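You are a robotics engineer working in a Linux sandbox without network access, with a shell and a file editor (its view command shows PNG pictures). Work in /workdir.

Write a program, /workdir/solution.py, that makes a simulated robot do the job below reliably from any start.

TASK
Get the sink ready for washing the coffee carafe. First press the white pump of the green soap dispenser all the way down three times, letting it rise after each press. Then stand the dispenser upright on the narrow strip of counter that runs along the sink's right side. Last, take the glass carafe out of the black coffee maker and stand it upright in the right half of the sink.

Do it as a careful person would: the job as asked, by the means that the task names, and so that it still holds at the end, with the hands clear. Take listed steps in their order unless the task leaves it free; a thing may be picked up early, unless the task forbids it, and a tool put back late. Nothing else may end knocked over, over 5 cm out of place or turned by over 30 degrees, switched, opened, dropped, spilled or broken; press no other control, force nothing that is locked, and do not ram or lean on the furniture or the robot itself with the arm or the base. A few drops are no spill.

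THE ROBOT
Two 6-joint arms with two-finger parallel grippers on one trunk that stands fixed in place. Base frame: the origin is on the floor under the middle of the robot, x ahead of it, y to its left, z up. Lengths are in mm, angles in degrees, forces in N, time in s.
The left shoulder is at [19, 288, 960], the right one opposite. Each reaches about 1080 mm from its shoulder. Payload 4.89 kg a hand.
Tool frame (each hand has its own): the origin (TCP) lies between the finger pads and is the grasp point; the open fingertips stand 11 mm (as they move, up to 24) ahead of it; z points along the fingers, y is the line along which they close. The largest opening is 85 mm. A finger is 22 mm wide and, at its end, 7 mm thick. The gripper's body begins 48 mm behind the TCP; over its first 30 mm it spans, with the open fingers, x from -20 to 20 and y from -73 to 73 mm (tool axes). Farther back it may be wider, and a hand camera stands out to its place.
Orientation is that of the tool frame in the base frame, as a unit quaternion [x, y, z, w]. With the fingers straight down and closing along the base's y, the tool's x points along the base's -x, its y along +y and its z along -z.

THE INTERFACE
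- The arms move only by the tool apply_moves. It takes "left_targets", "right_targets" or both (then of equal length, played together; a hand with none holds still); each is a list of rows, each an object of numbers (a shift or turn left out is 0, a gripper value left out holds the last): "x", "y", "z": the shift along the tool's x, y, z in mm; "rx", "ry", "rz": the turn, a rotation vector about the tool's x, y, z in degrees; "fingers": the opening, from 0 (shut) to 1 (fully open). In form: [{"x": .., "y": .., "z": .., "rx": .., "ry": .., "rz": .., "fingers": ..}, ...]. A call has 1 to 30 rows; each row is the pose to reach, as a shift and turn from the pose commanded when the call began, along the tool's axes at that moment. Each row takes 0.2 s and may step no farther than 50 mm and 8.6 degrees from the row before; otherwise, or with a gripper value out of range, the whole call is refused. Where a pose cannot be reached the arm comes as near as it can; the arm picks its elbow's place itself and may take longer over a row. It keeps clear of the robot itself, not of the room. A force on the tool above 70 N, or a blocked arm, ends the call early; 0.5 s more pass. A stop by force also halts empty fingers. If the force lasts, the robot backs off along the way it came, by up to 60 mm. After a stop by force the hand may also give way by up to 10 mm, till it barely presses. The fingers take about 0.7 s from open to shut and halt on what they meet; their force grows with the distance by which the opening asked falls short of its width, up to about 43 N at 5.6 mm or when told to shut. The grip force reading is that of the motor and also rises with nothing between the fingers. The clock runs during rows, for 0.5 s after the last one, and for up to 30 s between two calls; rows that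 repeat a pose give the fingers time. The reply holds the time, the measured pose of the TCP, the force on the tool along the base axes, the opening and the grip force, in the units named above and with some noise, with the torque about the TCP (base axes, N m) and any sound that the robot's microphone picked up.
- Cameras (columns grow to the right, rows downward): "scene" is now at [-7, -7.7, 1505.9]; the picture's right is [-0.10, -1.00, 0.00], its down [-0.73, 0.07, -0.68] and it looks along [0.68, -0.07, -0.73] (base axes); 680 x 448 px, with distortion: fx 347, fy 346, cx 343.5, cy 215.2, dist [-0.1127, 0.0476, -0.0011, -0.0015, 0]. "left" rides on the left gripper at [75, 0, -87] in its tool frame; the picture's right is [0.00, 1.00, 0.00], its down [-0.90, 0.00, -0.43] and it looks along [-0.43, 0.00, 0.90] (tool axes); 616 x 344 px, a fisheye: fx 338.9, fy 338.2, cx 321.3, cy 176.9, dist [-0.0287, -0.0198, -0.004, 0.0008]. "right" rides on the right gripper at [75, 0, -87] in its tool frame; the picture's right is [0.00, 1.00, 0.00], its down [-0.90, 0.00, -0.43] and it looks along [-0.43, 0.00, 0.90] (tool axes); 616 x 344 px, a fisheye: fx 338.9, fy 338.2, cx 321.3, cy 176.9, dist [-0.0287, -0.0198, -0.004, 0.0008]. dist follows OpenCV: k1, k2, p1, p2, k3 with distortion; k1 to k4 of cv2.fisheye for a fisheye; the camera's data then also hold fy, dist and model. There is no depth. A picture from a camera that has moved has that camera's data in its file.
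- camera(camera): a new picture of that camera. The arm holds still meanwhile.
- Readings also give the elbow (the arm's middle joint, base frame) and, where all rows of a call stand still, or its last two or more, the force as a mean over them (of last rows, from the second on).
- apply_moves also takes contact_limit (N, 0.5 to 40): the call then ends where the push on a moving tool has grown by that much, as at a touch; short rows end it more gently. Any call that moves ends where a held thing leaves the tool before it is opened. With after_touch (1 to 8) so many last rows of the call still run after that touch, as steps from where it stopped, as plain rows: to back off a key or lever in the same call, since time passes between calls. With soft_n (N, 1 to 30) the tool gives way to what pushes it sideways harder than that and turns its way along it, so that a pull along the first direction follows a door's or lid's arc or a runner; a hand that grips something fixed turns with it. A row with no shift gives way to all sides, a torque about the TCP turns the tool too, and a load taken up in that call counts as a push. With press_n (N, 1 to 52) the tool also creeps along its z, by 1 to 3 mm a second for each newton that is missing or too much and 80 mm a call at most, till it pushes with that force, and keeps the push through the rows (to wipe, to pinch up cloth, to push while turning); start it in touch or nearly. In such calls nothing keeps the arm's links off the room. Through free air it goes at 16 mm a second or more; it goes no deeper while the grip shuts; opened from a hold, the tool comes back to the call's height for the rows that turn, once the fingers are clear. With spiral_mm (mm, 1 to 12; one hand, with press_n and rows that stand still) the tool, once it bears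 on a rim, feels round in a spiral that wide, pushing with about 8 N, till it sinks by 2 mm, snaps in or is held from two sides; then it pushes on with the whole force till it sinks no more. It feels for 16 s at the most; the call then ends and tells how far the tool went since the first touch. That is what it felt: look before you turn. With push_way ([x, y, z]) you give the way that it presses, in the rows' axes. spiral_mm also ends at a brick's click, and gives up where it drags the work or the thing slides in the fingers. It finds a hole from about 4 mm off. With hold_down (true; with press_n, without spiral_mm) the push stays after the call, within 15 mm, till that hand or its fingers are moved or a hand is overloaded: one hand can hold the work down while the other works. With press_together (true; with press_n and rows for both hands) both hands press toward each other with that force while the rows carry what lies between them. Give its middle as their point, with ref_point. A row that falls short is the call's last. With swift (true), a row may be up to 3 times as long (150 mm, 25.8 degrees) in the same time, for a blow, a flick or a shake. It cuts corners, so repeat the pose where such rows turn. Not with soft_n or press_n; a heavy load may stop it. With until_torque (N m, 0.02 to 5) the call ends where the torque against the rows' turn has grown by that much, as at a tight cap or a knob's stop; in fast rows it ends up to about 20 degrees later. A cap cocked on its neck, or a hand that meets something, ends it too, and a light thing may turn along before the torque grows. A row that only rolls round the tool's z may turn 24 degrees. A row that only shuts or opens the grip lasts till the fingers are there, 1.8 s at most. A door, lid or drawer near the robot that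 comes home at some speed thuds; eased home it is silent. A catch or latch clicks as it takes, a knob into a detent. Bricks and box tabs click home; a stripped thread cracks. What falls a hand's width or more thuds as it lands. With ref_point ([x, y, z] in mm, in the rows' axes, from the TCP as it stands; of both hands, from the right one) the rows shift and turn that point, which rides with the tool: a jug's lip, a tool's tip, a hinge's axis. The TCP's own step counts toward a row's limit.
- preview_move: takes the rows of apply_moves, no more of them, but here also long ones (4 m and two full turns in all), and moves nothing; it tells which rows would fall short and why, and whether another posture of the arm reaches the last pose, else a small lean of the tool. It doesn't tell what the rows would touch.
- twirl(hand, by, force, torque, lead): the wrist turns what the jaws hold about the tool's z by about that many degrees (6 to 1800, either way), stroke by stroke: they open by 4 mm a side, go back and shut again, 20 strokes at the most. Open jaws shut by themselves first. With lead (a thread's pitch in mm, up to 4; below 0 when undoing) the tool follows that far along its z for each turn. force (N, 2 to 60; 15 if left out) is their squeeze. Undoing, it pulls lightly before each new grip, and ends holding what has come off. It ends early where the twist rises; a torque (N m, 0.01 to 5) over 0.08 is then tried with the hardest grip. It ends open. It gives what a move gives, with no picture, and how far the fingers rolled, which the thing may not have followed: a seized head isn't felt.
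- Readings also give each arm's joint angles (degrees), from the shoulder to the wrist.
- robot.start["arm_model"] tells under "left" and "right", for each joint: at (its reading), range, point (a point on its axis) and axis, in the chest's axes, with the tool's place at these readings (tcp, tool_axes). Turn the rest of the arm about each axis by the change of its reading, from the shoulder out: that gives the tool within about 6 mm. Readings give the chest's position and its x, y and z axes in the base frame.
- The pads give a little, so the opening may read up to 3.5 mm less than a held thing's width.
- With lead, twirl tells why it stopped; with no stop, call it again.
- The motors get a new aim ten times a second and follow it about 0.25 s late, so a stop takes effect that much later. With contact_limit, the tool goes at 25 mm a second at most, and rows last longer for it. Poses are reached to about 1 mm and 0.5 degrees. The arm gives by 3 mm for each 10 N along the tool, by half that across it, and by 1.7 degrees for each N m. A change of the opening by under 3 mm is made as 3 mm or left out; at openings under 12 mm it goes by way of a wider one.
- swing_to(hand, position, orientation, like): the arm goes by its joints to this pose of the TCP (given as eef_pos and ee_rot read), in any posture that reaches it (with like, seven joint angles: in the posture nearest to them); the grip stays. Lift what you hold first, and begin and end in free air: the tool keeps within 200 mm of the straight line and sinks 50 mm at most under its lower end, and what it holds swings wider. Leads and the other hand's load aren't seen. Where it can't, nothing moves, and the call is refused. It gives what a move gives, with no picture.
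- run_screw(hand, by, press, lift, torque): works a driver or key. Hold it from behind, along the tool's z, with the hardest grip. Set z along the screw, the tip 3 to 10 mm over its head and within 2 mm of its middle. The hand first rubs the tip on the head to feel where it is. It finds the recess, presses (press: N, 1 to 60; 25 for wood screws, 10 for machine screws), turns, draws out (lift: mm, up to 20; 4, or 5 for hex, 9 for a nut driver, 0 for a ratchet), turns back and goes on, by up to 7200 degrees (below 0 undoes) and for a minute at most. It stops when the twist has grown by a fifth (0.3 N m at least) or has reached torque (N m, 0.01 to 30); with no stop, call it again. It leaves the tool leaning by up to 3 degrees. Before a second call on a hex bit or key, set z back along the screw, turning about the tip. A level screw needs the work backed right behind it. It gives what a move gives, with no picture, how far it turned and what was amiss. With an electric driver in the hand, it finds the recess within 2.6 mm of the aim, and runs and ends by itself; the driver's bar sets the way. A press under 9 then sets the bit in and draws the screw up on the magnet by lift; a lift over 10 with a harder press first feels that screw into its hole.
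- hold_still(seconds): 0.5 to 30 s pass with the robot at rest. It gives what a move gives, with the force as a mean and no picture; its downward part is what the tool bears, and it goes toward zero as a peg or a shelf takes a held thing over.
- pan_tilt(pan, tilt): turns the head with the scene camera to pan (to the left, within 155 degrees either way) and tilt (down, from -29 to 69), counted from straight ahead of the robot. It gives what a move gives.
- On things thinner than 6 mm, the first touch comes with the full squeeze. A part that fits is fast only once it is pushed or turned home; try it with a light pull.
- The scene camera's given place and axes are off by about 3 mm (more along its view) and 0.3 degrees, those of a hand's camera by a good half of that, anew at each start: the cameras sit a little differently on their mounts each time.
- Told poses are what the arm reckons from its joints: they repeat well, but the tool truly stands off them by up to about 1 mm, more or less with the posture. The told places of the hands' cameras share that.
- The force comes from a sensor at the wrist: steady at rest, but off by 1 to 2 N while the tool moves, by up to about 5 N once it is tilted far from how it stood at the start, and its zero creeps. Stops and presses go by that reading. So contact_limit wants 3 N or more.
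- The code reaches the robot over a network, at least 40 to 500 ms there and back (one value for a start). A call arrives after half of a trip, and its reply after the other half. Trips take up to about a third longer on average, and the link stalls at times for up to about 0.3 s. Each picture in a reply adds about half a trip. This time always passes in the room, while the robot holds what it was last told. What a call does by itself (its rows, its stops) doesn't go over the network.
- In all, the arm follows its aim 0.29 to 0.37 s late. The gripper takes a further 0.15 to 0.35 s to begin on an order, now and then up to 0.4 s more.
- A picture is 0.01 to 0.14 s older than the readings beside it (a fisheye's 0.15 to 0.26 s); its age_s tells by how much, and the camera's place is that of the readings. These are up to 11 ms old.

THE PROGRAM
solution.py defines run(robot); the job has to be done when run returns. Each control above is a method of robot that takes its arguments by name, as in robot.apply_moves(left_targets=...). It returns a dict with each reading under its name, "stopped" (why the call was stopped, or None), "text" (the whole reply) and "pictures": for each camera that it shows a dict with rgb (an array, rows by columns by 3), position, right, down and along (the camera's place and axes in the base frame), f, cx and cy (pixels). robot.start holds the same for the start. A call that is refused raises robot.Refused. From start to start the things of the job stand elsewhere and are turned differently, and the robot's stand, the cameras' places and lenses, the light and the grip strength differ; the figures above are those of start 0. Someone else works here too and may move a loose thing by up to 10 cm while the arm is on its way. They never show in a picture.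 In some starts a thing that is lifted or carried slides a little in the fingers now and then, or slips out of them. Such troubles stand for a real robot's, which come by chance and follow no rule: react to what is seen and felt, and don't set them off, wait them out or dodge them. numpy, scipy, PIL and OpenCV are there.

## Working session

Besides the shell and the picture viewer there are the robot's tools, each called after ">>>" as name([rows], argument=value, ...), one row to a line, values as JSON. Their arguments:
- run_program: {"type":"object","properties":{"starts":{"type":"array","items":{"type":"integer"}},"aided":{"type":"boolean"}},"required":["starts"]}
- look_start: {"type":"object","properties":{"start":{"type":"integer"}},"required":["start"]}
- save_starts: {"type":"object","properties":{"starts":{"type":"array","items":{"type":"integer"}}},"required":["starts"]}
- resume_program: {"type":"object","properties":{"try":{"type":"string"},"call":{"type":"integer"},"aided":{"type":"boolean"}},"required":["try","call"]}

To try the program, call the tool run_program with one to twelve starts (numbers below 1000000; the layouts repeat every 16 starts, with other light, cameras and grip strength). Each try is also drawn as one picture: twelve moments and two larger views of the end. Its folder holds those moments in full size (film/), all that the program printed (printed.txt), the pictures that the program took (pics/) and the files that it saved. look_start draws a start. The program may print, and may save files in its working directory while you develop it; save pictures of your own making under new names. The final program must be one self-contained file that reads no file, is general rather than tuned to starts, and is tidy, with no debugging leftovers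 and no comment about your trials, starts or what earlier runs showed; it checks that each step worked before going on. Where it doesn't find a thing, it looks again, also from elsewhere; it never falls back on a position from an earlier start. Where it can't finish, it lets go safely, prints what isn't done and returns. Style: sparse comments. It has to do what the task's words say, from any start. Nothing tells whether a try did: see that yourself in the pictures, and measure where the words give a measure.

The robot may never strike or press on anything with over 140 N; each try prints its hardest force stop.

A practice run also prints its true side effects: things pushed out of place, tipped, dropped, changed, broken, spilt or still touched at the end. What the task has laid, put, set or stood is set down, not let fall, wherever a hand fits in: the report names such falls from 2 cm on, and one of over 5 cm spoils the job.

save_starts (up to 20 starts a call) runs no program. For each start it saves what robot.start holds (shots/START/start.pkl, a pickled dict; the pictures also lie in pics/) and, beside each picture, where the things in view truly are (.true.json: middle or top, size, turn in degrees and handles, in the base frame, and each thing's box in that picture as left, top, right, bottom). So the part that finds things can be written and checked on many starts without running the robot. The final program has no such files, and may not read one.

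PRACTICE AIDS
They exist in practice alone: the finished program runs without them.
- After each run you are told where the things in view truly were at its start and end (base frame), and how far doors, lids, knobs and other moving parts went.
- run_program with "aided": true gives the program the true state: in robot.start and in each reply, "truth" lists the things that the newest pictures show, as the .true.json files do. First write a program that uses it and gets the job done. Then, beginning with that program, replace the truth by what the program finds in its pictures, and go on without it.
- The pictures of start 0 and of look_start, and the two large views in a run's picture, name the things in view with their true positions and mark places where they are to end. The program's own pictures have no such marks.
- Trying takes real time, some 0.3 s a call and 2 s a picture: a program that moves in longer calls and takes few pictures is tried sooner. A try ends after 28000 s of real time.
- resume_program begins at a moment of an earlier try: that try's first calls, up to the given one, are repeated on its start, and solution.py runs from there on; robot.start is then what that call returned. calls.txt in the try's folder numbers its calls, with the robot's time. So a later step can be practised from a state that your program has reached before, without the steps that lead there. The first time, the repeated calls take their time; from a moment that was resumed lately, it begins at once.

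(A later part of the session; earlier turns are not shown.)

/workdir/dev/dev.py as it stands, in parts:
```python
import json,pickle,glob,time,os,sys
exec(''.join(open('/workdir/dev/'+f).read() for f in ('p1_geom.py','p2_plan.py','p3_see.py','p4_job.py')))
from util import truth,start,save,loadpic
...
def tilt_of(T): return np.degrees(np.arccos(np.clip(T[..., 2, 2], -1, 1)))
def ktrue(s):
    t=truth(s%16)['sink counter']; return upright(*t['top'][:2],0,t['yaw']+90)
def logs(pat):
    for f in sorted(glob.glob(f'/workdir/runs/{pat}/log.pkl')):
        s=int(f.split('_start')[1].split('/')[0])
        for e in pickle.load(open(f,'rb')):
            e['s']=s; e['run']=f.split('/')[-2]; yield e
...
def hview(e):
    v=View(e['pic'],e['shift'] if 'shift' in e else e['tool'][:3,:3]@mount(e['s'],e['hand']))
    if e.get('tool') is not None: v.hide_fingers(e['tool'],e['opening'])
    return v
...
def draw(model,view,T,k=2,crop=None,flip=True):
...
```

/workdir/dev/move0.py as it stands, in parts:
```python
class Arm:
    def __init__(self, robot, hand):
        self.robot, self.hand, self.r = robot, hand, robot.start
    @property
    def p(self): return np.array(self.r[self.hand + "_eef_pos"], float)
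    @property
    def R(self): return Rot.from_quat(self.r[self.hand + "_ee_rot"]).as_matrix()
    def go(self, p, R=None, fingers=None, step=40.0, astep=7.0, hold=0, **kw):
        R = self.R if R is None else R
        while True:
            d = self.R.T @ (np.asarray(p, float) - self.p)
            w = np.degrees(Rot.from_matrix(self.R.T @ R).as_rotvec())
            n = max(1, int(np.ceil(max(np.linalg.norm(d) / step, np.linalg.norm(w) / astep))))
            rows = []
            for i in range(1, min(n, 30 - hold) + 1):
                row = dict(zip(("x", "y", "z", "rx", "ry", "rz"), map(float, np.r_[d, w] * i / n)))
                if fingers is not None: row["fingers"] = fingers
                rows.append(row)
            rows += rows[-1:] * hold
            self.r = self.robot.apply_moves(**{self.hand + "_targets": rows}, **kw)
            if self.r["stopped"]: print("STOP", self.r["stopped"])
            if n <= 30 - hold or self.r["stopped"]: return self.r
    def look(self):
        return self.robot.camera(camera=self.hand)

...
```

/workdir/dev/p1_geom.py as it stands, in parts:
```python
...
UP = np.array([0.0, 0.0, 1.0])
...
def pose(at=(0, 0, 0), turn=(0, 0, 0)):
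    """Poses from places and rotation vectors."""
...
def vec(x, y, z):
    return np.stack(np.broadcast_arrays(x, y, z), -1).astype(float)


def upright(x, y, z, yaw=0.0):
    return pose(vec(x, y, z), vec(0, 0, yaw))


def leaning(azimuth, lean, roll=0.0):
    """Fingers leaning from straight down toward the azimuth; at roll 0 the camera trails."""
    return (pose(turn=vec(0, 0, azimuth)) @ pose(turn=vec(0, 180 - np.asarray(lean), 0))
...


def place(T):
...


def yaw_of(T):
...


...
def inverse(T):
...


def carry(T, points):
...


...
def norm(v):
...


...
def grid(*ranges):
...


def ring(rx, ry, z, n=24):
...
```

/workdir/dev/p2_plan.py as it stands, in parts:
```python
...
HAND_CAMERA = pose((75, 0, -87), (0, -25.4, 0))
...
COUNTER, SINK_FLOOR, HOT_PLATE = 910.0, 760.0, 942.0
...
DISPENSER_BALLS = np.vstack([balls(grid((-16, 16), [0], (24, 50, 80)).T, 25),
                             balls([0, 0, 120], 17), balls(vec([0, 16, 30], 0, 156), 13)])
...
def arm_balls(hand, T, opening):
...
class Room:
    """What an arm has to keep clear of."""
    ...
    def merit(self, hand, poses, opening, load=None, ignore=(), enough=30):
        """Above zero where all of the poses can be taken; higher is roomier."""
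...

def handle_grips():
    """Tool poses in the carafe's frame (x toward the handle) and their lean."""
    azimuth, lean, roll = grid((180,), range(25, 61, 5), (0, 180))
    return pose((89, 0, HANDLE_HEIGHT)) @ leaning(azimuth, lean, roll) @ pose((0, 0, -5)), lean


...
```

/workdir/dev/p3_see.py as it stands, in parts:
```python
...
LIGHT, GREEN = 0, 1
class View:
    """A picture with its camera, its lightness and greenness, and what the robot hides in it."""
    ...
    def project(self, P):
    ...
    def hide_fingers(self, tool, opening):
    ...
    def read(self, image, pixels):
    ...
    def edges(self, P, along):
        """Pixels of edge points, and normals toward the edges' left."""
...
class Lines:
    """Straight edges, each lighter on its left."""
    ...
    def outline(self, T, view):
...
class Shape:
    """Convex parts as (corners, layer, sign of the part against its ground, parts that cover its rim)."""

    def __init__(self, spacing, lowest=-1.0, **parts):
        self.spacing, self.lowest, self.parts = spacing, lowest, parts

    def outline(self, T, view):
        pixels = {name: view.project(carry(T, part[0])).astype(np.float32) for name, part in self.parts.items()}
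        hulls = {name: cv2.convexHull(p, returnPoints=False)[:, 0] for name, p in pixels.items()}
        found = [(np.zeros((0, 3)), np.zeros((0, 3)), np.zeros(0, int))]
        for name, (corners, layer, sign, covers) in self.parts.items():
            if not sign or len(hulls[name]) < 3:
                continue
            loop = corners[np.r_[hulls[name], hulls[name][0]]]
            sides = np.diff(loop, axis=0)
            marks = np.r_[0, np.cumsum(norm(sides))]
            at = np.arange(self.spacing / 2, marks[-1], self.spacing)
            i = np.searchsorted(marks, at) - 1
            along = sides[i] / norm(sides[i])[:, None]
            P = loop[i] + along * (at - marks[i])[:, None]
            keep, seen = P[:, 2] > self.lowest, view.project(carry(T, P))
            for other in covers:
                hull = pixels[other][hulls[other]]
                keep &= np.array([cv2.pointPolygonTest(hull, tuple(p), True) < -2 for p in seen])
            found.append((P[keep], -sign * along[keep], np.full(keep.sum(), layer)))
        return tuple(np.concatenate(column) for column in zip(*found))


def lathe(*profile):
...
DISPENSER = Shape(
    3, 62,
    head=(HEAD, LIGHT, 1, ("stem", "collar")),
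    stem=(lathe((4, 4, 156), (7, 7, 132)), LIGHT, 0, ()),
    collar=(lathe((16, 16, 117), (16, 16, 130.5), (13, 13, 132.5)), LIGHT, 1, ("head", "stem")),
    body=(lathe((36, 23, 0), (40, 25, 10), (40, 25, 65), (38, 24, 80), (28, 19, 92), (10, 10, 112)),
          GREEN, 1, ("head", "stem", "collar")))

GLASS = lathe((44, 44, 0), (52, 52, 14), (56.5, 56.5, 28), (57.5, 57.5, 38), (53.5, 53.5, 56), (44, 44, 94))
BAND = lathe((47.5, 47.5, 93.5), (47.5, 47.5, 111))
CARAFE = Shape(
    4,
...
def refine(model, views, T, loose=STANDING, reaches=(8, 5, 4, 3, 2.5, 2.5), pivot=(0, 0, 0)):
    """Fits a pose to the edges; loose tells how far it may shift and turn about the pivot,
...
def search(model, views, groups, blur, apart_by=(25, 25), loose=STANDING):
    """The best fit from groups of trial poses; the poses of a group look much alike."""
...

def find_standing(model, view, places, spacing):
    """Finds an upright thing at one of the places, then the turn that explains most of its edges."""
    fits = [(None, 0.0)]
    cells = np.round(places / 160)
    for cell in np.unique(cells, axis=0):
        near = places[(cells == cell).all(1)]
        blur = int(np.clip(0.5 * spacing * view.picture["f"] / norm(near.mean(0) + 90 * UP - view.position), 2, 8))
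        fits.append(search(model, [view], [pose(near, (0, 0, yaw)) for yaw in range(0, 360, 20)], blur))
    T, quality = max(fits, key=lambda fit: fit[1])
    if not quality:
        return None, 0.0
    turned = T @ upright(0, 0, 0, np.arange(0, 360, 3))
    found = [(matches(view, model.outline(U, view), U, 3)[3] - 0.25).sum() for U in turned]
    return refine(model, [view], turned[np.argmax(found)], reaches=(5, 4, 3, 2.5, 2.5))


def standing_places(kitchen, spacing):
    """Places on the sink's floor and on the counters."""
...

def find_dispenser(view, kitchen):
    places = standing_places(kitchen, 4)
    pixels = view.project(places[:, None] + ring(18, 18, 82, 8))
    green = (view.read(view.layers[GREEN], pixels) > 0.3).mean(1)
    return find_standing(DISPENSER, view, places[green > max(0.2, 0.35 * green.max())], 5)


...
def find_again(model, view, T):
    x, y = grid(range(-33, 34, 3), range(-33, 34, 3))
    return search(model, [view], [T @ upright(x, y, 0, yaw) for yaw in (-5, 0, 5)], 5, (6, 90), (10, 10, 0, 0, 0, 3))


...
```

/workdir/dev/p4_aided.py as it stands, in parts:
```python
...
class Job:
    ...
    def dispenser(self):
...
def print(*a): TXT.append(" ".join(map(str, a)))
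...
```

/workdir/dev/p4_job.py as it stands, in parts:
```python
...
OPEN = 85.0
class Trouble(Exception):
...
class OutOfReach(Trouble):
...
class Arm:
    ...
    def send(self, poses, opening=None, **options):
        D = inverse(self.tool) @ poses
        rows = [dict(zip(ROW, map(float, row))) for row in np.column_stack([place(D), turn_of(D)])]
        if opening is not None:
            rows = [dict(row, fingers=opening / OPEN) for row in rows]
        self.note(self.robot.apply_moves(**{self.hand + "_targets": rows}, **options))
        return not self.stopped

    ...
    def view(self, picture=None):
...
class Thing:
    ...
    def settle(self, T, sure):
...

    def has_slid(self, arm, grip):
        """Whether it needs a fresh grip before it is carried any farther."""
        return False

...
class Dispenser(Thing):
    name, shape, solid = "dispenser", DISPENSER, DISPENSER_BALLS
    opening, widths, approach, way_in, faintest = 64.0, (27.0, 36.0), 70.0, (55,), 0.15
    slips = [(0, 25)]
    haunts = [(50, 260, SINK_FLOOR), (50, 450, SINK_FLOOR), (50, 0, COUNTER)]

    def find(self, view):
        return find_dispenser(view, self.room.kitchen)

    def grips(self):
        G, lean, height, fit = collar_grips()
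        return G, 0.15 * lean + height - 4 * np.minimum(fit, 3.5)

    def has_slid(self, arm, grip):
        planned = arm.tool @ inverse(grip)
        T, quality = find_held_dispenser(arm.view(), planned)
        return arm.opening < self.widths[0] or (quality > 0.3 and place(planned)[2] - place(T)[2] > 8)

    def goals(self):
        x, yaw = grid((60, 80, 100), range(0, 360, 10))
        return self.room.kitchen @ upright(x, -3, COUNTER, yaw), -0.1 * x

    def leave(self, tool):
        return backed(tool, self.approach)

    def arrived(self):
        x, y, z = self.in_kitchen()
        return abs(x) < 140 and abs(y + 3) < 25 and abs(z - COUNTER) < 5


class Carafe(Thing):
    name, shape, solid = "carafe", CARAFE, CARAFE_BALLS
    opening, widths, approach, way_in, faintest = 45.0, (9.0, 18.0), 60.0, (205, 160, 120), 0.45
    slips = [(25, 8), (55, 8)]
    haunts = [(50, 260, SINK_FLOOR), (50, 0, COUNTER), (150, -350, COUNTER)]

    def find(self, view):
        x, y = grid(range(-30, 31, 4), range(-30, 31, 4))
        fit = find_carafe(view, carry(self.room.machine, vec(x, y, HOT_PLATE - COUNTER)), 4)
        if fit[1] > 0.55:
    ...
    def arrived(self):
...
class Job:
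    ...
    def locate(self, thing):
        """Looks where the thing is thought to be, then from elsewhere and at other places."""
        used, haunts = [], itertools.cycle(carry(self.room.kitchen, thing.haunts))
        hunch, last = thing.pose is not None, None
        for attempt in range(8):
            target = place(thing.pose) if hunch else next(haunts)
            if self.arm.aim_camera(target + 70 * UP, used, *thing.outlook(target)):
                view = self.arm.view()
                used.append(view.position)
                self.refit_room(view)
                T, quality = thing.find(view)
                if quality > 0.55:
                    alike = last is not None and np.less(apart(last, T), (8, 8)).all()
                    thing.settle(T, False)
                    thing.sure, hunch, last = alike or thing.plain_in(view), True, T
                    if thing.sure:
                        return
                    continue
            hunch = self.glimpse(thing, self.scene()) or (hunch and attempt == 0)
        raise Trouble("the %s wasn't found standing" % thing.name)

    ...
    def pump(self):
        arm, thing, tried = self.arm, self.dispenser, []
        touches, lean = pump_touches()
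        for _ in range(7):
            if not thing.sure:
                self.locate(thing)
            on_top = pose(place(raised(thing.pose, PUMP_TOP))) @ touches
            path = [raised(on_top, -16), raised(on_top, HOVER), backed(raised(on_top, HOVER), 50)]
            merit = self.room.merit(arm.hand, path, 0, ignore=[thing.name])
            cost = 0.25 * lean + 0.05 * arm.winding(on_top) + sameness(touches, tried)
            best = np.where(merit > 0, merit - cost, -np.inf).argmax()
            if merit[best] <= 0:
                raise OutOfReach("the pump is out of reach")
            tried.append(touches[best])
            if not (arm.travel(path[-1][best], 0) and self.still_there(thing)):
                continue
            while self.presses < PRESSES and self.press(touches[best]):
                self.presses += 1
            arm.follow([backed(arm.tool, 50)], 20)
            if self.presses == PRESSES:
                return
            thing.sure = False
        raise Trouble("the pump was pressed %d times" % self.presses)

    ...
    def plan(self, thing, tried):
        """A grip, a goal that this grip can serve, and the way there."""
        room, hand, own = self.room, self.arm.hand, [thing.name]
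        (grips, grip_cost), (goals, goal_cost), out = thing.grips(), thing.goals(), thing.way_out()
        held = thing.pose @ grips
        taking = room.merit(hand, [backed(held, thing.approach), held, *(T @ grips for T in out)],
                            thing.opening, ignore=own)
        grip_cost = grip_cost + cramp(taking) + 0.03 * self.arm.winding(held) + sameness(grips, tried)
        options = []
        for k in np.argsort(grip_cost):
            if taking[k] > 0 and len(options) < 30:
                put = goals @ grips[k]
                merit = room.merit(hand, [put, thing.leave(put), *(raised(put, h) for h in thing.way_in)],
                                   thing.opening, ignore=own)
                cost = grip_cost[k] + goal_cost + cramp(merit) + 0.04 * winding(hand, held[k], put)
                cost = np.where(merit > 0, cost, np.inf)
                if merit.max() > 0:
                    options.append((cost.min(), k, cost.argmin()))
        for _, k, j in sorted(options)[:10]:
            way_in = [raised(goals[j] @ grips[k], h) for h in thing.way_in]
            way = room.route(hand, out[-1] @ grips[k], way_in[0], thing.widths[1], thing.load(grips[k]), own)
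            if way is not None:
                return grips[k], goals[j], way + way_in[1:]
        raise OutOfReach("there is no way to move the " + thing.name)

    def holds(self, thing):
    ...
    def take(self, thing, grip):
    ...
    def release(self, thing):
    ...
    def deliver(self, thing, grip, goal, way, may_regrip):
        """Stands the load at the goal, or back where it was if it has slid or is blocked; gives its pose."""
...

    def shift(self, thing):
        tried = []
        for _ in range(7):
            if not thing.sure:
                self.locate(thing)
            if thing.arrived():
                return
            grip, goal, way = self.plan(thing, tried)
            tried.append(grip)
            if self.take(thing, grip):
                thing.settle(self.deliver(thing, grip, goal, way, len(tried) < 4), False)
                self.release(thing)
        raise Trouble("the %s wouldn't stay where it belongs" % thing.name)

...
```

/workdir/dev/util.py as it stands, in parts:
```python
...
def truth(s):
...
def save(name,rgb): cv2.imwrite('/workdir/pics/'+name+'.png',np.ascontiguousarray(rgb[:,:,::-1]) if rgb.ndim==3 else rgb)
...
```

```bash
cd /workdir/dev
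python - <<'E'
import re
s=open('p3_see.py').read()
s=s.replace('''          GREEN, 1, ("head", "stem", "collar")))
''','''          GREEN, 1, ("head", "stem", "collar")))
LYING_DISPENSER = Shape(3, **DISPENSER.parts)
# The dispenser on its flat side, seen from the point under its shoulder; x points to the pump.
LAID = pose((-85, 0, 24), (0, 90, 0)) @ pose(turn=(0, 0, 90))
''')
s=s.replace('''def find_dispenser(view, kitchen):
    places = standing_places(kitchen, 4)
    pixels = view.project(places[:, None] + ring(18, 18, 82, 8))
    green = (view.read(view.layers[GREEN], pixels) > 0.3).mean(1)
    return find_standing(DISPENSER, view, places[green > max(0.2, 0.35 * green.max())], 5)
''','''def under_green(view, kitchen, height):
    places = standing_places(kitchen, 4)
    pixels = view.project(places[:, None] + ring(18, 18, height, 8))
    green = (view.read(view.layers[GREEN], pixels) > 0.3).mean(1)
    return places[green > max(0.2, 0.35 * green.max())]


def find_lying(view, places):
    loose, fits = on_level(LAID, 30, 20), [(None, 0.0)]
    for near, blur in patches(view, places, 5):
        T, _ = search(LYING_DISPENSER, [view], [pose(near, (0, 0, yaw)) @ LAID for yaw in range(0, 360, 10)],
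                      blur, loose=loose)
        fits += [refine(LYING_DISPENSER, [view], U, loose, (4, 3, 2.5)) for U in T @ upright(0, 0, 0, [0, 180])]
    return max(fits, key=lambda fit: fit[1])


def find_dispenser(view, kitchen):
    fits = [find_standing(DISPENSER, view, under_green(view, kitchen, 82), 5)]
    if fits[0][1] < 0.7:
        fits.append(find_lying(view, under_green(view, kitchen, 35)))
    return max(fits, key=lambda fit: fit[1])
''')
s=s.replace('''def find_standing(model, view, places, spacing):
    """Finds an upright thing at one of the places, then the turn that explains most of its edges."""
    fits = [(None, 0.0)]
    cells = np.round(places / 160)
    for cell in np.unique(cells, axis=0):
        near = places[(cells == cell).all(1)]
        blur = int(np.clip(0.5 * spacing * view.picture["f"] / norm(near.mean(0) + 90 * UP - view.position), 2, 8))
        fits.append(''','''def patches(view, places, spacing):
    """The places in patches, each with a blur that bridges their spacing in the picture."""
    cells = np.round(places / 160)
    for cell in np.unique(cells, axis=0):
        near = places[(cells == cell).all(1)]
        distance = norm(near.mean(0) + 90 * UP - view.position)
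        yield near, int(np.clip(0.5 * spacing * view.picture["f"] / distance, 2, 8))


def on_level(T, shift, turn):
    """How far a thing that rests on a level top may shift and turn, in its own axes."""
    up = np.abs(T[2, :3]).round()
    return np.r_[shift * (1 - up), turn * up]


def find_standing(model, view, places, spacing):
    """Finds an upright thing at one of the places, then the turn that explains most of its edges."""
    fits = [(None, 0.0)]
    for near, blur in patches(view, places, spacing):
        fits.append(''')
s=s.replace('''    return search(model, [view], [T @ upright(x, y, 0, yaw) for yaw in (-5, 0, 5)], 5, (6, 90), (10, 10, 0, 0, 0, 3))
''','''    groups = [pose(vec(x, y, 0)) @ T @ pose(turn=yaw * T[2, :3]) for yaw in (-5, 0, 5)]
    return search(model, [view], groups, 5, (6, 90), on_level(T, 10, 3))
''')
open('p3_see.py','w').write(s)
E
cat dev.py | head -40; cat > t28.py <<'E'
import sys, glob, json, os, time, pickle
from dev import *
from PIL import Image
def load(p):
    d=json.load(open(p[:-4]+'.json')); d['rgb']=np.array(Image.open(p).convert('RGB')); return d
def tool_of(d):
    C=np.eye(4); r,dn,al=(np.array(d[k]) for k in('right','down','along'))
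    C[:3,0],C[:3,1],C[:3,2],C[:3,3]=-dn,r,al,d['position']
    u,_,vt=np.linalg.svd(C[:3,:3]); C[:3,:3]=u@vt
    return C@inverse(HAND_CAMERA)
K=ktrue(6)
for p in sorted(glob.glob('/workdir/runs/038_start502/pics/*.png'))[15:]:
    d=load(p); v=View(d)
    if 'left' in p: v.hide_fingers(tool_of(d),85)
    t=time.time()
    a=find_standing(DISPENSER, v, under_green(v, K, 82), 5); b=find_lying(v, under_green(v,K,35))
    print(os.path.basename(p),'stand %.2f lie %.2f'%(a[1],b[1]), None if b[0] is None else (carry(b[0],[[0,0,68.5]])[0].round(1), np.degrees(np.arctan2(b[0][1,2],b[0][0,2])).round(1), b[0][2,1].round()), '%.1fs'%(time.time()-t))
E
python t28.py
```

```text
import json,pickle,glob,time,os,sys
exec(''.join(open('/workdir/dev/'+f).read() for f in ('p1_geom.py','p2_plan.py','p3_see.py','p4_job.py')))
from util import truth,start,save,loadpic
from util import grid as sheet
np.set_printoptions(precision=1,suppress=True,linewidth=200)
def tilt_of(T): return np.degrees(np.arccos(np.clip(T[..., 2, 2], -1, 1)))
def ktrue(s):
    t=truth(s%16)['sink counter']; return upright(*t['top'][:2],0,t['yaw']+90)
def logs(pat):
    for f in sorted(glob.glob(f'/workdir/runs/{pat}/log.pkl')):
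        s=int(f.split('_start')[1].split('/')[0])
        for e in pickle.load(open(f,'rb')):
            e['s']=s; e['run']=f.split('/')[-2]; yield e
_M={}
def mount(s,h):
    if (s,h) not in _M:
        st=start(s); T=tool_of(st,h)
        F,q=refine(OPEN_FINGERS,[View(st['pictures'][h])],T,(3,3,3,0,0,0),(12,12,8,5,3,2.5))
        _M[s,h]=-place(inverse(T)@F)
    return _M[s,h]
def hview(e):
    v=View(e['pic'],e['shift'] if 'shift' in e else e['tool'][:3,:3]@mount(e['s'],e['hand']))
    if e.get('tool') is not None: v.hide_fingers(e['tool'],e['opening'])
    return v
def tpose(e,name):
    for t in e['truth'] or []:
        if t['name']==name:
            if name=='soap dispenser': return upright(*t['centre'][:2],t['foot_top_z'][0],t['yaw']+180),t['tilt']
            return upright(*t['centre'][:2],t['foot_top_z'][0],t['yaw'])@pose((-20.5,0,0)),t['tilt']
    return None,None
def draw(model,view,T,k=2,crop=None,flip=True):
    im=cv2.resize((255*(view.picture['rgb']/255.)**0.7).astype(np.uint8),None,fx=k,fy=k,interpolation=cv2.INTER_CUBIC)
    h=cv2.resize(view.hidden,None,fx=k,fy=k,interpolation=0)>0; im[h,2]=im[h,2]//2+100
    P,n,off,st=matches(view,model.outline(T,view),T,2.5)
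    uv=view.project(carry(T,P))
    for p,o,s in zip(uv,off,st):
        cv2.circle(im,tuple(int(round(x)) for x in (p+.5)*k-.5),1,(0,255,255) if s>.5 and abs(o)<1.5 else (255,0,0),-1)
    if crop and len(uv):
        c=((uv.min(0)+uv.max(0))/2*k).astype(int); x=np.clip(c[0]-crop[0]//2,0,im.shape[1]-crop[0]); y=np.clip(c[1]-crop[1]//2,0,im.shape[0]-crop[1])
        x,y=max(x,0),max(y,0); im=im[y:y+crop[1],x:x+crop[0]]
065_left.png stand 0.35 lie 0.55 (array([506.8, 601.1, 784. ]), np.float64(179.5), np.float64(-1.0)) 1.3s
066_scene.png stand 0.33 lie 0.22 (array([534.9, 621.3, 784. ]), np.float64(-171.3), np.float64(1.0)) 1.4s
070_left.png stand 0.39 lie 0.40 (array([510.8, 606.3, 784. ]), np.float64(179.4), np.float64(-1.0)) 1.2s
071_scene.png stand 0.33 lie 0.22 (array([530.4, 635.7, 784. ]), np.float64(-160.8), np.float64(1.0)) 1.4s
075_left.png stand 0.32 lie 0.46 (array([507.2, 602. , 784. ]), np.float64(179.7), np.float64(-1.0)) 1.9s
076_scene.png stand 0.36 lie 0.26 (array([505. , 604.6, 784. ]), np.float64(29.2), np.float64(-1.0)) 1.6s
078_left.png stand 0.37 lie 0.66 (array([506.4, 602.1, 784. ]), np.float64(179.0), np.float64(1.0)) 2.0s
079_scene.png stand 0.35 lie 0.25 (array([505.6, 603.7, 784. ]), np.float64(29.9), np.float64(-1.0)) 1.6s
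081_left.png stand 0.28 lie 0.45 (array([506.5, 606.8, 784. ]), np.float64(177.9), np.float64(-1.0)) 1.4s
082_scene.png stand 0.35 lie 0.24 (array([534.4, 612. , 784. ]), np.float64(169.9), np.float64(1.0)) 1.4s
084_left.png stand 0.22 lie 0.47 (array([507. , 600.7, 784. ]), np.float64(179.6), np.float64(1.0)) 2.5s
085_scene.png stand 0.35 lie 0.22 (array([396.8, 479.3, 934. ]), np.float64(32.4), np.float64(-1.0)) 1.6s
087_left.png stand 0.44 lie 0.60 (array([507.7, 596.1, 784. ]), np.float64(-179.3), np.float64(-1.0)) 1.7s
088_scene.png stand 0.30 lie 0.24 (array([505.2, 603.9, 784. ]), np.float64(30.7), np.float64(-1.0)) 1.3s
090_left.png stand 0.24 lie 0.24 (array([509.3, 594.5, 784. ]), np.float64(-172.4), np.float64(-1.0)) 1.6s
091_scene.png stand 0.34 lie 0.23 (array([534. , 612.3, 784. ]), np.float64(169.9), np.float64(1.0)) 1.4s
```

```bash
cd /workdir/dev; cat > t29.py <<'E'
from dev import *
exec(open('t28.py').read().split('K=ktrue')[0].split('from dev import *')[1])
K=ktrue(6); ims=[]
for n in ('065','070','075','078','081','087'):
    d=load('/workdir/runs/038_start502/pics/%s_left.png'%n); v=View(d); v.hide_fingers(tool_of(d),85)
    T,q=find_lying(v,under_green(v,K,35))
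    # picture laid flat in the dispenser's plane
    z,x=np.meshgrid(np.arange(-15,180,0.4),np.arange(-55,55,0.4))
    s=T[2,1]
    y=s*25*np.sqrt(np.clip(1-(x/40)**2,0,1))*(z<90)
    uv=v.project(carry(T,vec(x,y,z).reshape(-1,3)).reshape(x.shape+(3,))).astype(np.float32)
    im=cv2.remap(d['rgb'],uv[...,0],uv[...,1],cv2.INTER_CUBIC); im=(255*(im/255.)**0.6).astype(np.uint8)
    for zz in range(0,171,10):
        for xx in range(-50,51,10): cv2.circle(im,(int((zz+15)/.4),int((xx+55)/.4)),1,(255,0,0) if (zz%50==0 or xx==0) else (0,0,255),-1)
    ims.append(im)
Image.fromarray(sheet(ims,2)).save('o.png')
E
python t29.py
```

```text
(no output)
```

View /workdir/dev/o.png

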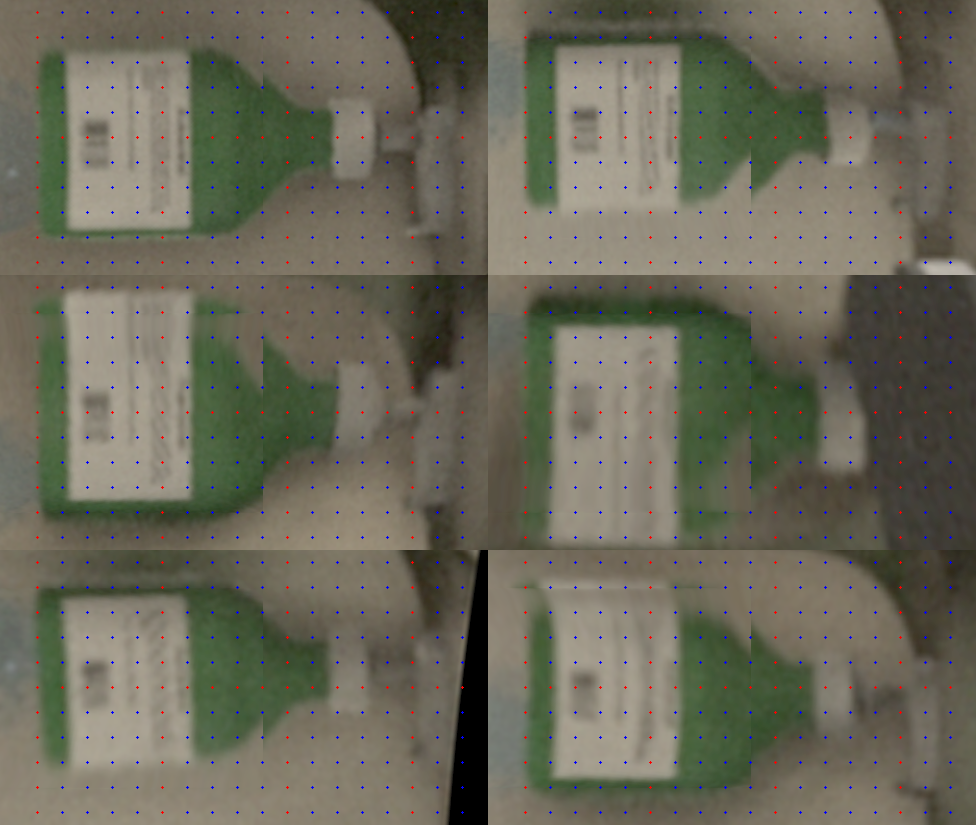

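```bash
cd /workdir/dev; python - <<'E'
from dev import *
print({k:v for k,v in truth(6)['soap dispenser'].items()})
print(LAID.round(2))
s=open('p3_see.py').read()
s=s.replace('''LYING_DISPENSER = Shape(3, **DISPENSER.parts)
# The dispenser on its flat side, seen from the point under its shoulder; x points to the pump.
''','''LABEL = ring(38, 24, 0)[2:11]
LYING_DISPENSER = Shape(
    3, marks=Lines([*zip(LABEL[:-1] + 61 * UP, LABEL[1:] + 61 * UP), *zip(LABEL[1:] + 11 * UP, LABEL[:-1] + 11 * UP)], 2.5),
    collar=(lathe((16, 16, 117), (16, 16, 134)), LIGHT, 1, ("neck",)),
    neck=(lathe((11, 11, 103), (11, 11, 117)), GREEN, 1, ("body", "collar")),
    body=(lathe((35, 22, 1), (38, 24, 5), (38, 24, 68), (34, 22, 78), (24, 17, 91), (13, 12, 103)),
          GREEN, 1, ("neck", "collar")))
# The dispenser on its flat side, seen from the point under its shoulder; x points to the pump.
''')
s=s.replace('''    """Convex parts as (corners, layer, sign of the part against its ground, parts that cover its rim)."""

    def __init__(self, spacing, lowest=-1.0, **parts):
        self.spacing, self.lowest, self.parts = spacing, lowest, parts
''','''    """Convex parts as (corners, layer, sign of the part against its ground, parts that cover its rim),
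    and lines marked on them."""

    def __init__(self, spacing, lowest=-1.0, marks=None, **parts):
        self.spacing, self.lowest, self.marks, self.parts = spacing, lowest, marks, parts
''')
s=s.replace('''        found = [(np.zeros((0, 3)), np.zeros((0, 3)), np.zeros(0, int))]
''','''        found = [self.marks.outline(T, view) if self.marks else (np.zeros((0, 3)), np.zeros((0, 3)), np.zeros(0, int))]
''')
s=s.replace('''    loose, fits = on_level(LAID, 30, 20), [(None, 0.0)]
    for near, blur in patches(view, places, 5):
        T, _ = search(LYING_DISPENSER, [view], [pose(near, (0, 0, yaw)) @ LAID for yaw in range(0, 360, 10)],
                      blur, loose=loose)
        fits += [refine(LYING_DISPENSER, [view], U, loose, (4, 3, 2.5)) for U in T @ upright(0, 0, 0, [0, 180])]
''','''    fits = [(None, 0.0)]
    for near, blur in patches(view, places, 5):
        groups = [pose(near, (0, 0, yaw)) @ LAID for yaw in range(0, 360, 10)]
        fits.append(search(LYING_DISPENSER, [view], groups, blur, loose=on_level(LAID, 30, 20)))
''')
open('p3_see.py','w').write(s)
E
python t28.py | sed 's/np.float64//g'; cat > t29.py <<'E'
from dev import *
exec(open('t28.py').read().split('K=ktrue')[0].split('from dev import *')[1])
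K=ktrue(6); ims=[]
for n in ('065','070','075','078','081','084','087','090'):
    d=load('/workdir/runs/038_start502/pics/%s_left.png'%n); v=View(d); v.hide_fingers(tool_of(d),85)
    T,q=find_lying(v,under_green(v,K,35))
    ims.append(draw(LYING_DISPENSER,v,T,2,(320,300)))
Image.fromarray(sheet(ims,4)).save('o.png')
E
python t29.py
```

```text
{'name': 'soap dispenser', 'centre': [642.0, 620.0, 828.0], 'size': [78.0, 50.0, 137.0], 'yaw': -58.0, 'tilt': 0, 'foot_top_z': [760.0, 897.0], 'box': [253, 155, 276, 190]}
[[  0.  -0.   1. -85.]
 [  1.   0.   0.   0.]
 [ -0.   1.   0.  24.]
 [  0.   0.   0.   1.]]
065_left.png stand 0.35 lie 0.54 (array([507.8, 602.2, 784. ]), (-179.8), (1.0)) 1.2s
066_scene.png stand 0.33 lie 0.33 (array([429.9, 503.5, 934. ]), (84.3), (1.0)) 1.2s
070_left.png stand 0.39 lie 0.22 (array([521.7, 603.5, 784. ]), (-179.9), (1.0)) 1.2s
071_scene.png stand 0.33 lie 0.31 (array([429.8, 503.2, 934. ]), (82.1), (1.0)) 1.2s
075_left.png stand 0.32 lie 0.28 (array([517.6, 603.3, 784. ]), (-179.9), (1.0)) 1.7s
076_scene.png stand 0.36 lie 0.25 (array([491.9, 616.3, 784. ]), (94.1), (1.0)) 1.2s
078_left.png stand 0.37 lie 0.53 (array([507.6, 602.4, 784. ]), (-179.2), (1.0)) 1.5s
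079_scene.png stand 0.35 lie 0.33 (array([428.8, 504.3, 934. ]), (84.0), (1.0)) 1.4s
081_left.png stand 0.28 lie 0.53 (array([507.1, 602.8, 784. ]), (-178.9), (1.0)) 1.4s
082_scene.png stand 0.35 lie 0.31 (array([430. , 503.3, 934. ]), (82.2), (1.0)) 1.4s
084_left.png stand 0.22 lie 0.38 (array([516.9, 602. , 784. ]), (-179.3), (1.0)) 2.5s
085_scene.png stand 0.35 lie 0.28 (array([530.2, 662.7, 784. ]), (-36.7), (1.0)) 1.5s
087_left.png stand 0.44 lie 0.47 (array([507.9, 598.5, 784. ]), (179.5), (1.0)) 1.7s
088_scene.png stand 0.30 lie 0.33 (array([429.2, 504.3, 934. ]), (84.0), (1.0)) 1.4s
090_left.png stand 0.24 lie 0.18 (array([487.1, 604.5, 784. ]), (87.8), (1.0)) 1.8s
091_scene.png stand 0.34 lie 0.32 (array([428.7, 504.2, 934. ]), (83.2), (1.0)) 1.3s
```

View /workdir/dev/o.png

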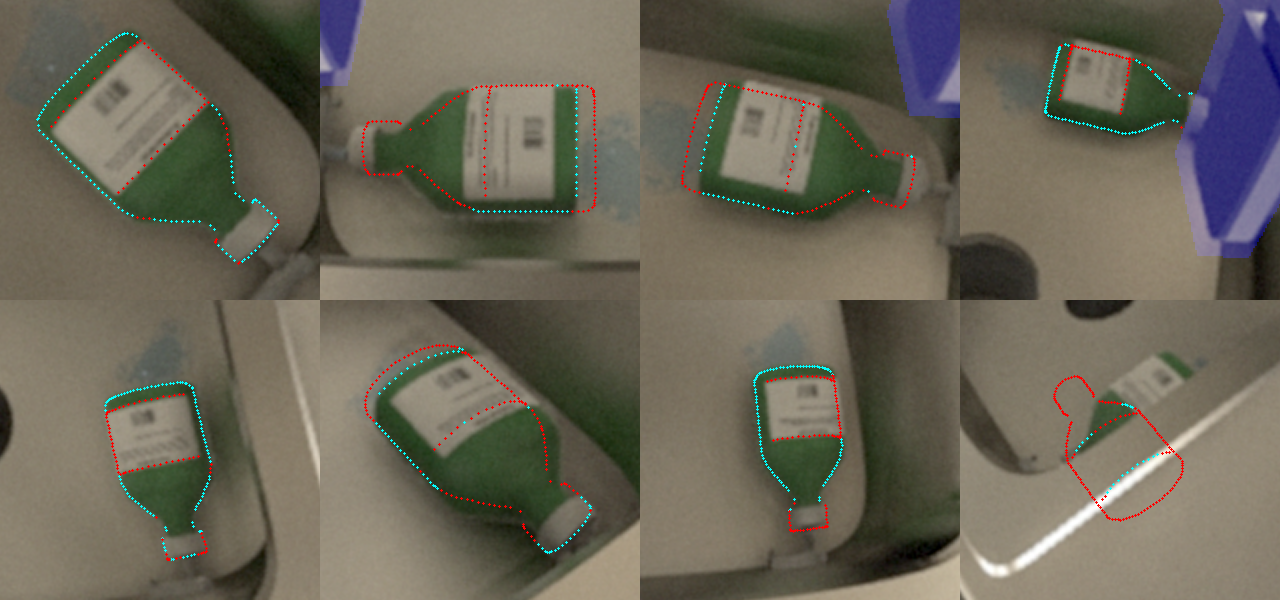

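```bash
cd /workdir/dev; python - <<'E'
s=open('p3_see.py').read()
s=s.replace('''LABEL = ring(38, 24, 0)[2:11]
LYING_DISPENSER = Shape(
    3, marks=Lines([*zip(LABEL[:-1] + 61 * UP, LABEL[1:] + 61 * UP), *zip(LABEL[1:] + 11 * UP, LABEL[:-1] + 11 * UP)], 2.5),
''','''LABEL_EDGES = ring(39, 25, 11)[2:11], ring(39, 25, 61)[10:1:-1]
LYING_DISPENSER = Shape(
    3, marks=Lines([side for edge in LABEL_EDGES for side in zip(edge, edge[1:])], 2.5),
''')
s=s.replace("lathe((35, 22, 1), (38, 24, 5), (38, 24, 68), (34, 22, 78), (24, 17, 91), (13, 12, 103))","lathe((36, 22, 0), (39, 25, 5), (39, 25, 66), (35, 22, 77), (24, 17, 90), (13, 12, 102))")
s=s.replace("neck=(lathe((11, 11, 103)","neck=(lathe((11, 11, 102)")
s=s.replace("collar=(lathe((16, 16, 117), (16, 16, 134)), LIGHT, 1, (\"neck\",))","collar=(lathe((15.5, 15.5, 117), (15.5, 15.5, 133)), LIGHT, 1, (\"neck\",))")
open('p3_see.py','w').write(s)
E
python t28.py | sed 's/np.float64//g'; python t29.py
cat > t30.py <<'E'
from dev import *
from multiprocessing import Pool
def one(e):
    K=ktrue(e['s']); v=hview(e)
    a=find_standing(DISPENSER, v, under_green(v, K, 82), 5); b=find_lying(v, under_green(v,K,35))
    t=[t for t in e['truth'] or [] if t['name']=='soap dispenser']
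    return (e['run'],e['n'],e['tag'],round(a[1],2),round(b[1],2),None if b[0] is None else carry(b[0],[[0,0,68.5]])[0].round(),t and (t[0]['centre'],t[0]['tilt']))
es=[e for e in logs('030_start203') if e['n']>9]+[e for e in logs('035*') if e['tag'] in('start','locate')]
with Pool(2) as p: R=p.map(one,es)
for r in R:
    if r[0].startswith('030') or r[4]>0.45: print(*r)
print(len(R))
E
python t30.py
```

```text
065_left.png stand 0.35 lie 0.87 (array([506.6, 601.7, 784. ]), (179.9), (1.0)) 1.5s
066_scene.png stand 0.33 lie 0.42 (array([506.7, 604.2, 784. ]), (-176.5), (1.0)) 1.5s
070_left.png stand 0.39 lie 0.67 (array([510. , 602.4, 784. ]), (-178.9), (1.0)) 1.4s
071_scene.png stand 0.33 lie 0.42 (array([507. , 603.4, 784. ]), (-174.9), (1.0)) 1.5s
075_left.png stand 0.32 lie 0.77 (array([506.5, 602.2, 784. ]), (-179.8), (1.0)) 2.0s
076_scene.png stand 0.36 lie 0.42 (array([506.7, 604.4, 784. ]), (-175.6), (1.0)) 1.4s
078_left.png stand 0.37 lie 0.87 (array([506.4, 601.8, 784. ]), (-180.0), (1.0)) 1.8s
079_scene.png stand 0.35 lie 0.43 (array([506.6, 604.3, 784. ]), (-176.9), (1.0)) 1.5s
081_left.png stand 0.28 lie 0.78 (array([506.1, 603.1, 784. ]), (-178.8), (1.0)) 1.4s
082_scene.png stand 0.35 lie 0.42 (array([506.7, 604. , 784. ]), (-177.0), (1.0)) 1.3s
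084_left.png stand 0.22 lie 0.69 (array([507.5, 600.4, 784. ]), (179.7), (1.0)) 2.4s
085_scene.png stand 0.35 lie 0.44 (array([506.5, 604.4, 784. ]), (-176.4), (1.0)) 1.3s
087_left.png stand 0.44 lie 0.74 (array([507.1, 598. , 784. ]), (179.4), (1.0)) 1.4s
088_scene.png stand 0.30 lie 0.42 (array([506.6, 604.9, 784. ]), (-176.8), (1.0)) 1.2s
090_left.png stand 0.24 lie 0.37 (array([508.5, 599.2, 784. ]), (-179.5), (1.0)) 1.5s
091_scene.png stand 0.34 lie 0.42 (array([506.4, 605. , 784. ]), (-176.2), (1.0)) 1.3s
030_start203 10 still_there 0.39 0.21 [951. -35. 784.] ([964.0, -22.0, 828.0], 0)
030_start203 11 still_there 0.47 0.17 [1052. -133.  784.] ([964.0, -22.0, 828.0], 0)
030_start203 12 locate 0.18 0.57 [980.  98. 784.] ([977.0, 97.0, 784.0], 90)
030_start203 13 glimpse 0.19 0.65 [979.  97. 784.] ([977.0, 97.0, 784.0], 90)
030_start203 14 glimpse 0.24 0.63 [977.  98. 784.] ([977.0, 97.0, 784.0], 90)
030_start203 15 glimpse 0.33 0.52 [974.  99. 784.] ([977.0, 97.0, 784.0], 90)
030_start203 16 glimpse 0.23 0.65 [979.  98. 784.] ([977.0, 97.0, 784.0], 90)
030_start203 17 glimpse 0.19 0.6 [979.  99. 784.] ([977.0, 97.0, 784.0], 90)
030_start203 18 glimpse 0.24 0.63 [977.  98. 784.] ([977.0, 97.0, 784.0], 90)
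030_start203 19 glimpse 0.51 0.72 [979.  98. 784.] ([977.0, 97.0, 784.0], 90)
035_start10 14 locate 0.78 0.48 [755. 684. 784.] ([679.0, 461.0, 978.0], 0)
035_start10 18 locate 0.0 0.49 [674. 418. 934.] ([679.0, 461.0, 978.0], 0)
035_start15 14 locate 0.21 0.46 [ 895. -204.  934.] ([780.0, -201.0, 978.0], 0)
035_start15 18 locate 0.16 0.58 [ 772. -256.  934.] ([780.0, -201.0, 978.0], 0)
035_start16 18 locate 0.0 0.77 [ 776. -158.  934.] ([773.0, -118.0, 978.0], 0)
035_start23 0 start 0.7 0.47 [781. 786. 784.] []
035_start4 1 start 0.94 0.71 [982. 107. 784.] []
66
```

View /workdir/dev/o.png

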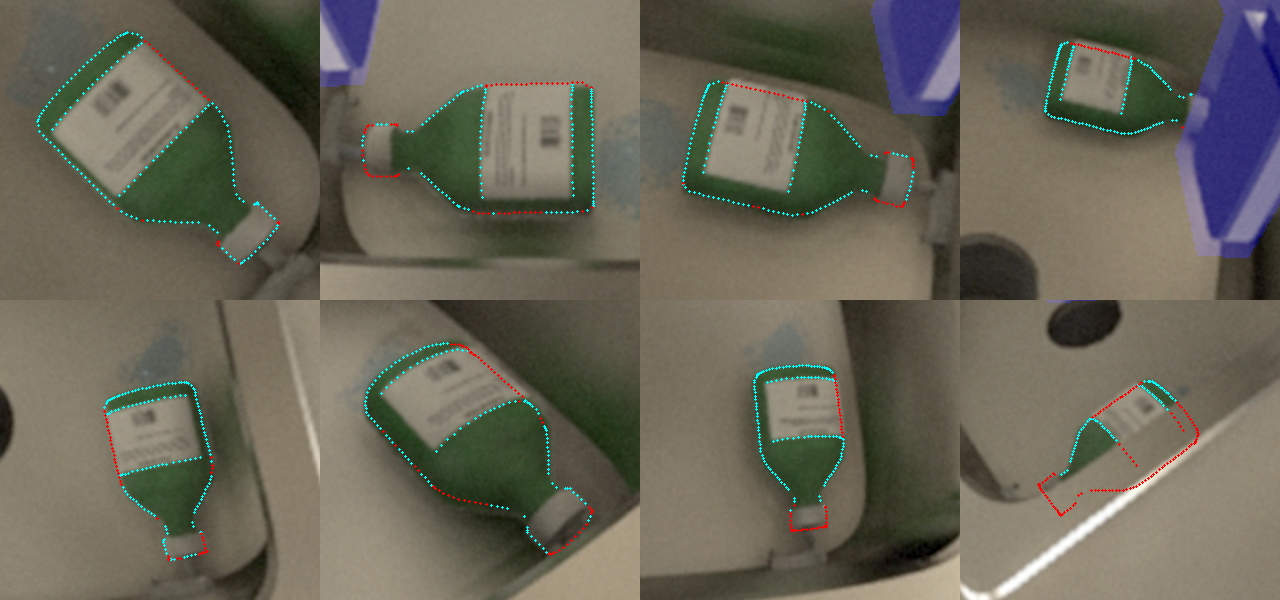

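```bash
cd /workdir/dev; python - <<'E'
s=open('p2_plan.py').read()
s=s.replace('''def handle_grips():''','''def body_grips():
    """Tool poses in the dispenser's frame that span its body from the side, and their lean."""
    lean, roll = grid(range(45, 106, 5), (0, 180))
    clear_of_pump = (roll == 0) | (lean >= 60)
    return (pose((0, 0, 50)) @ leaning(-90, lean, roll))[clear_of_pump], lean[clear_of_pump]


def neck_grips():
    """Tool poses in the dispenser's frame that pinch its collar from the side, and their lean off square."""
    azimuth, lean, roll = grid(range(-120, -59, 15), range(70, 141, 10), (0, 180))
    G = pose((0, 0, 123)) @ leaning(azimuth, lean, roll) @ pose((0, 0, -10))
    return G, np.hypot(azimuth + 90, lean - 90)


def handle_grips():''')
open('p2_plan.py','w').write(s)

s=open('p4_job.py').read()
s=s.replace('''    def has_slid(self, arm, grip):
        """Whether''','''    def cases(self):
        """The ways to handle it as it now stands, the best first."""
        return [self]

    def has_slid(self, arm, grip):
        """Whether''')
s=s.replace('''    name, shape, solid = "dispenser", DISPENSER, DISPENSER_BALLS
''','''    name, solid = "dispenser", DISPENSER_BALLS
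''')
s=s.replace('''    def find(self, view):
        return find_dispenser(view, self.room.kitchen)
''','''    @property
    def lying(self):
        return self.pose[2, 2] < 0.5

    @property
    def shape(self):
        return LYING_DISPENSER if self.lying else DISPENSER

    def find(self, view):
        return find_dispenser(view, self.room.kitchen)

    def plain_in(self, view):
        # In a single picture a standing bottle can pass for a lying one.
        return super().plain_in(view) and not self.lying

    def cases(self):
        return [Toppled(self), Cornered(self)] if self.lying else [self]
''')
s=s.replace('''class Carafe(Thing):
''','''class Toppled(Dispenser):
    """The dispenser on its side, to be taken by its body and turned upright."""
    solid = np.vstack([DISPENSER_BALLS, DISPENSER_BALLS[-2:] * [-1, 1, 1, 1]])
    opening, widths, slips = OPEN, (72.0, 82.0), []

    def __init__(self, dispenser):
        self.room, self.pose, self.sure = dispenser.room, dispenser.pose, dispenser.sure

    def grips(self):
        G, lean = body_grips()
        return G, 0.1 * np.abs(lean - 60)

    def has_slid(self, arm, grip):
        return False

    def goals(self):
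        strip, cost = super().goals()
        x, y, yaw = grid(range(-20, 141, 40), (200, 270), range(0, 360, 15))
        sink = self.room.kitchen @ upright(x, y, SINK_FLOOR, yaw)
        return np.concatenate([strip, sink]), np.r_[cost, 0.03 * np.abs(x - 60)]


class Cornered(Toppled):
    """The dispenser on its side with no room for that, to be drawn into the open by its collar."""
    opening, widths, way_in = 48.0, Dispenser.widths, (25,)

    def grips(self):
        G, askew = neck_grips()
        return G, 0.1 * askew

    def goals(self):
        yaw = np.arange(0, 360, 15)
        goals = self.room.kitchen @ upright(50, 250, SINK_FLOOR, yaw) @ LAID
        return goals, 0.0 * yaw


class Carafe(Thing):
''')
s=s.replace('''        """A grip, a goal that this grip can serve, and the way there."""''','''        """A grip, a goal that this grip can serve and the way there, or None."""''')
s=s.replace('''        raise OutOfReach("there is no way to move the " + thing.name)
''','''        return None
''')
s=s.replace('''    def shift(self, thing):
        tried = []
        for _ in range(7):
            if not thing.sure:
                self.locate(thing)
            if thing.arrived():
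                return
            grip, goal, way = self.plan(thing, tried)
            tried.append(grip)
            if self.take(thing, grip):
                thing.settle(self.deliver(thing, grip, goal, way, len(tried) < 4), False)
                self.release(thing)
''','''    def move(self, thing, tried):
        for case in thing.cases():
            plan = self.plan(case, tried)
            if plan:
                tried.append(plan[0])
                if self.take(case, plan[0]):
                    case.settle(self.deliver(case, *plan, len(tried) < 4), False)
                    self.release(case)
                return thing.settle(case.pose, case.sure)
        raise OutOfReach("there is no way to move the " + thing.name)

    def shift(self, thing):
        tried = []
        for _ in range(10):
            if not thing.sure:
                self.locate(thing)
            if thing.arrived():
                return
            self.move(thing, tried)
''')
s=s.replace("fingers=opening / OPEN","fingers=min(opening / OPEN, 1.0)")
s=s.replace('''                self.locate(thing)
            on_top =''','''                self.locate(thing)
            if thing.lying:
                raise Trouble("the dispenser has fallen over")
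            on_top =''')
s=s.replace('''raise Trouble("the %s wasn't found standing" % thing.name)''','''raise Trouble("the %s wasn't found" % thing.name)''')
open('p4_job.py','w').write(s)
E
cat > lie1.py <<'E'
import sys
from dev import *
from multiprocessing import Pool
class FakeArm(Arm):
    hand='left'
    def __init__(s): pass
def mk(s):
    room=Room(); room.kitchen=K=ktrue(s); room.machine=K@upright(219,-280,910,118)
    room.things['right']=arm_balls('right',pose((200,-620,1175))@leaning(-30,0),85)
    j=Job.__new__(Job); j.room=room; j.arm=FakeArm(); d=j.dispenser=Dispenser(room); c=j.carafe=Carafe(room)
    c.settle(K@upright(219,-279,942,183),True)
    j.arm.tool=pose(place(K@pose((0,250,1100))))@leaning(0,10)
    return j,K,d
def one(a):
    s,=a; j,K,d=mk(s); out=''
    for yaw in range(0,360,30):
        d.settle(K@upright(50,250,760,yaw)@LAID,True)
        p=j.plan(Toppled(d),[])
        if p is None: out+='   .    '
        else:
            g,goal,way=p; m=lambda T:j.room.merit('left',[T[None]],85,ignore=['dispenser'])[0]
            out+=' %s%d/%2d '%('S' if goal[2,3]>800 else 's',round(180-tilt_of(g)),min(m(d.pose@g),m(goal@g)))
    return '%2d %s %3d'%(s,place(inverse(K))[:2].round(),yaw_of(inverse(K))),out
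if __name__=='__main__':
    with Pool(2) as p:
        for r in p.map(one,[(s,) for s in (0,1,2,3,5,6,11,14,15)]): print(*r)
E
time python lie1.py
```

```text
 0 [-530. -465.]  45    .       .       .       .     S60/13  S65/12  S70/ 4  S70/ 4  S70/ 4  S65/13    .       .    
 1 [-580. -465.]  45    .       .       .       .       .       .     S70/ 4  S70/ 4    .       .       .       .    
 2 [-530. -465.]   0  S50/13  S70/ 1  S45/13  S60/13  S60/13  S60/11  S70/13  S75/11  S75/11  S70/13  S55/13  S55/13 
 3 [-580. -465.]   0  S55/13  S70/ 2  S45/13  S60/13  S60/13  S65/13  S70/12  S75/11  S75/11  S65/12  S50/13  S55/13 
 5 [-630. -415.]   0  S55/13  S70/ 2  S45/13  S60/13  S60/13  S65/13  S70/10  S75/11  S70/ 9  S60/ 9  S50/13  S55/13 
 6 [-530. -415.]   0  S55/13  S70/ 2  S45/13  S60/13  S60/13  S65/13  S70/12  S75/11  S75/11  S65/13  S50/13  S55/13 
11 [-630. -465.]  45    .       .       .       .       .       .       .       .       .       .       .       .    
14 [-580. -515.]  45    .       .       .       .       .       .       .       .       .       .       .       .    
15 [-630. -415.]  45    .       .       .       .       .       .       .       .       .       .       .       .    
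real	0m33.812s
user	0m56.810s
sys	0m4.277s
```

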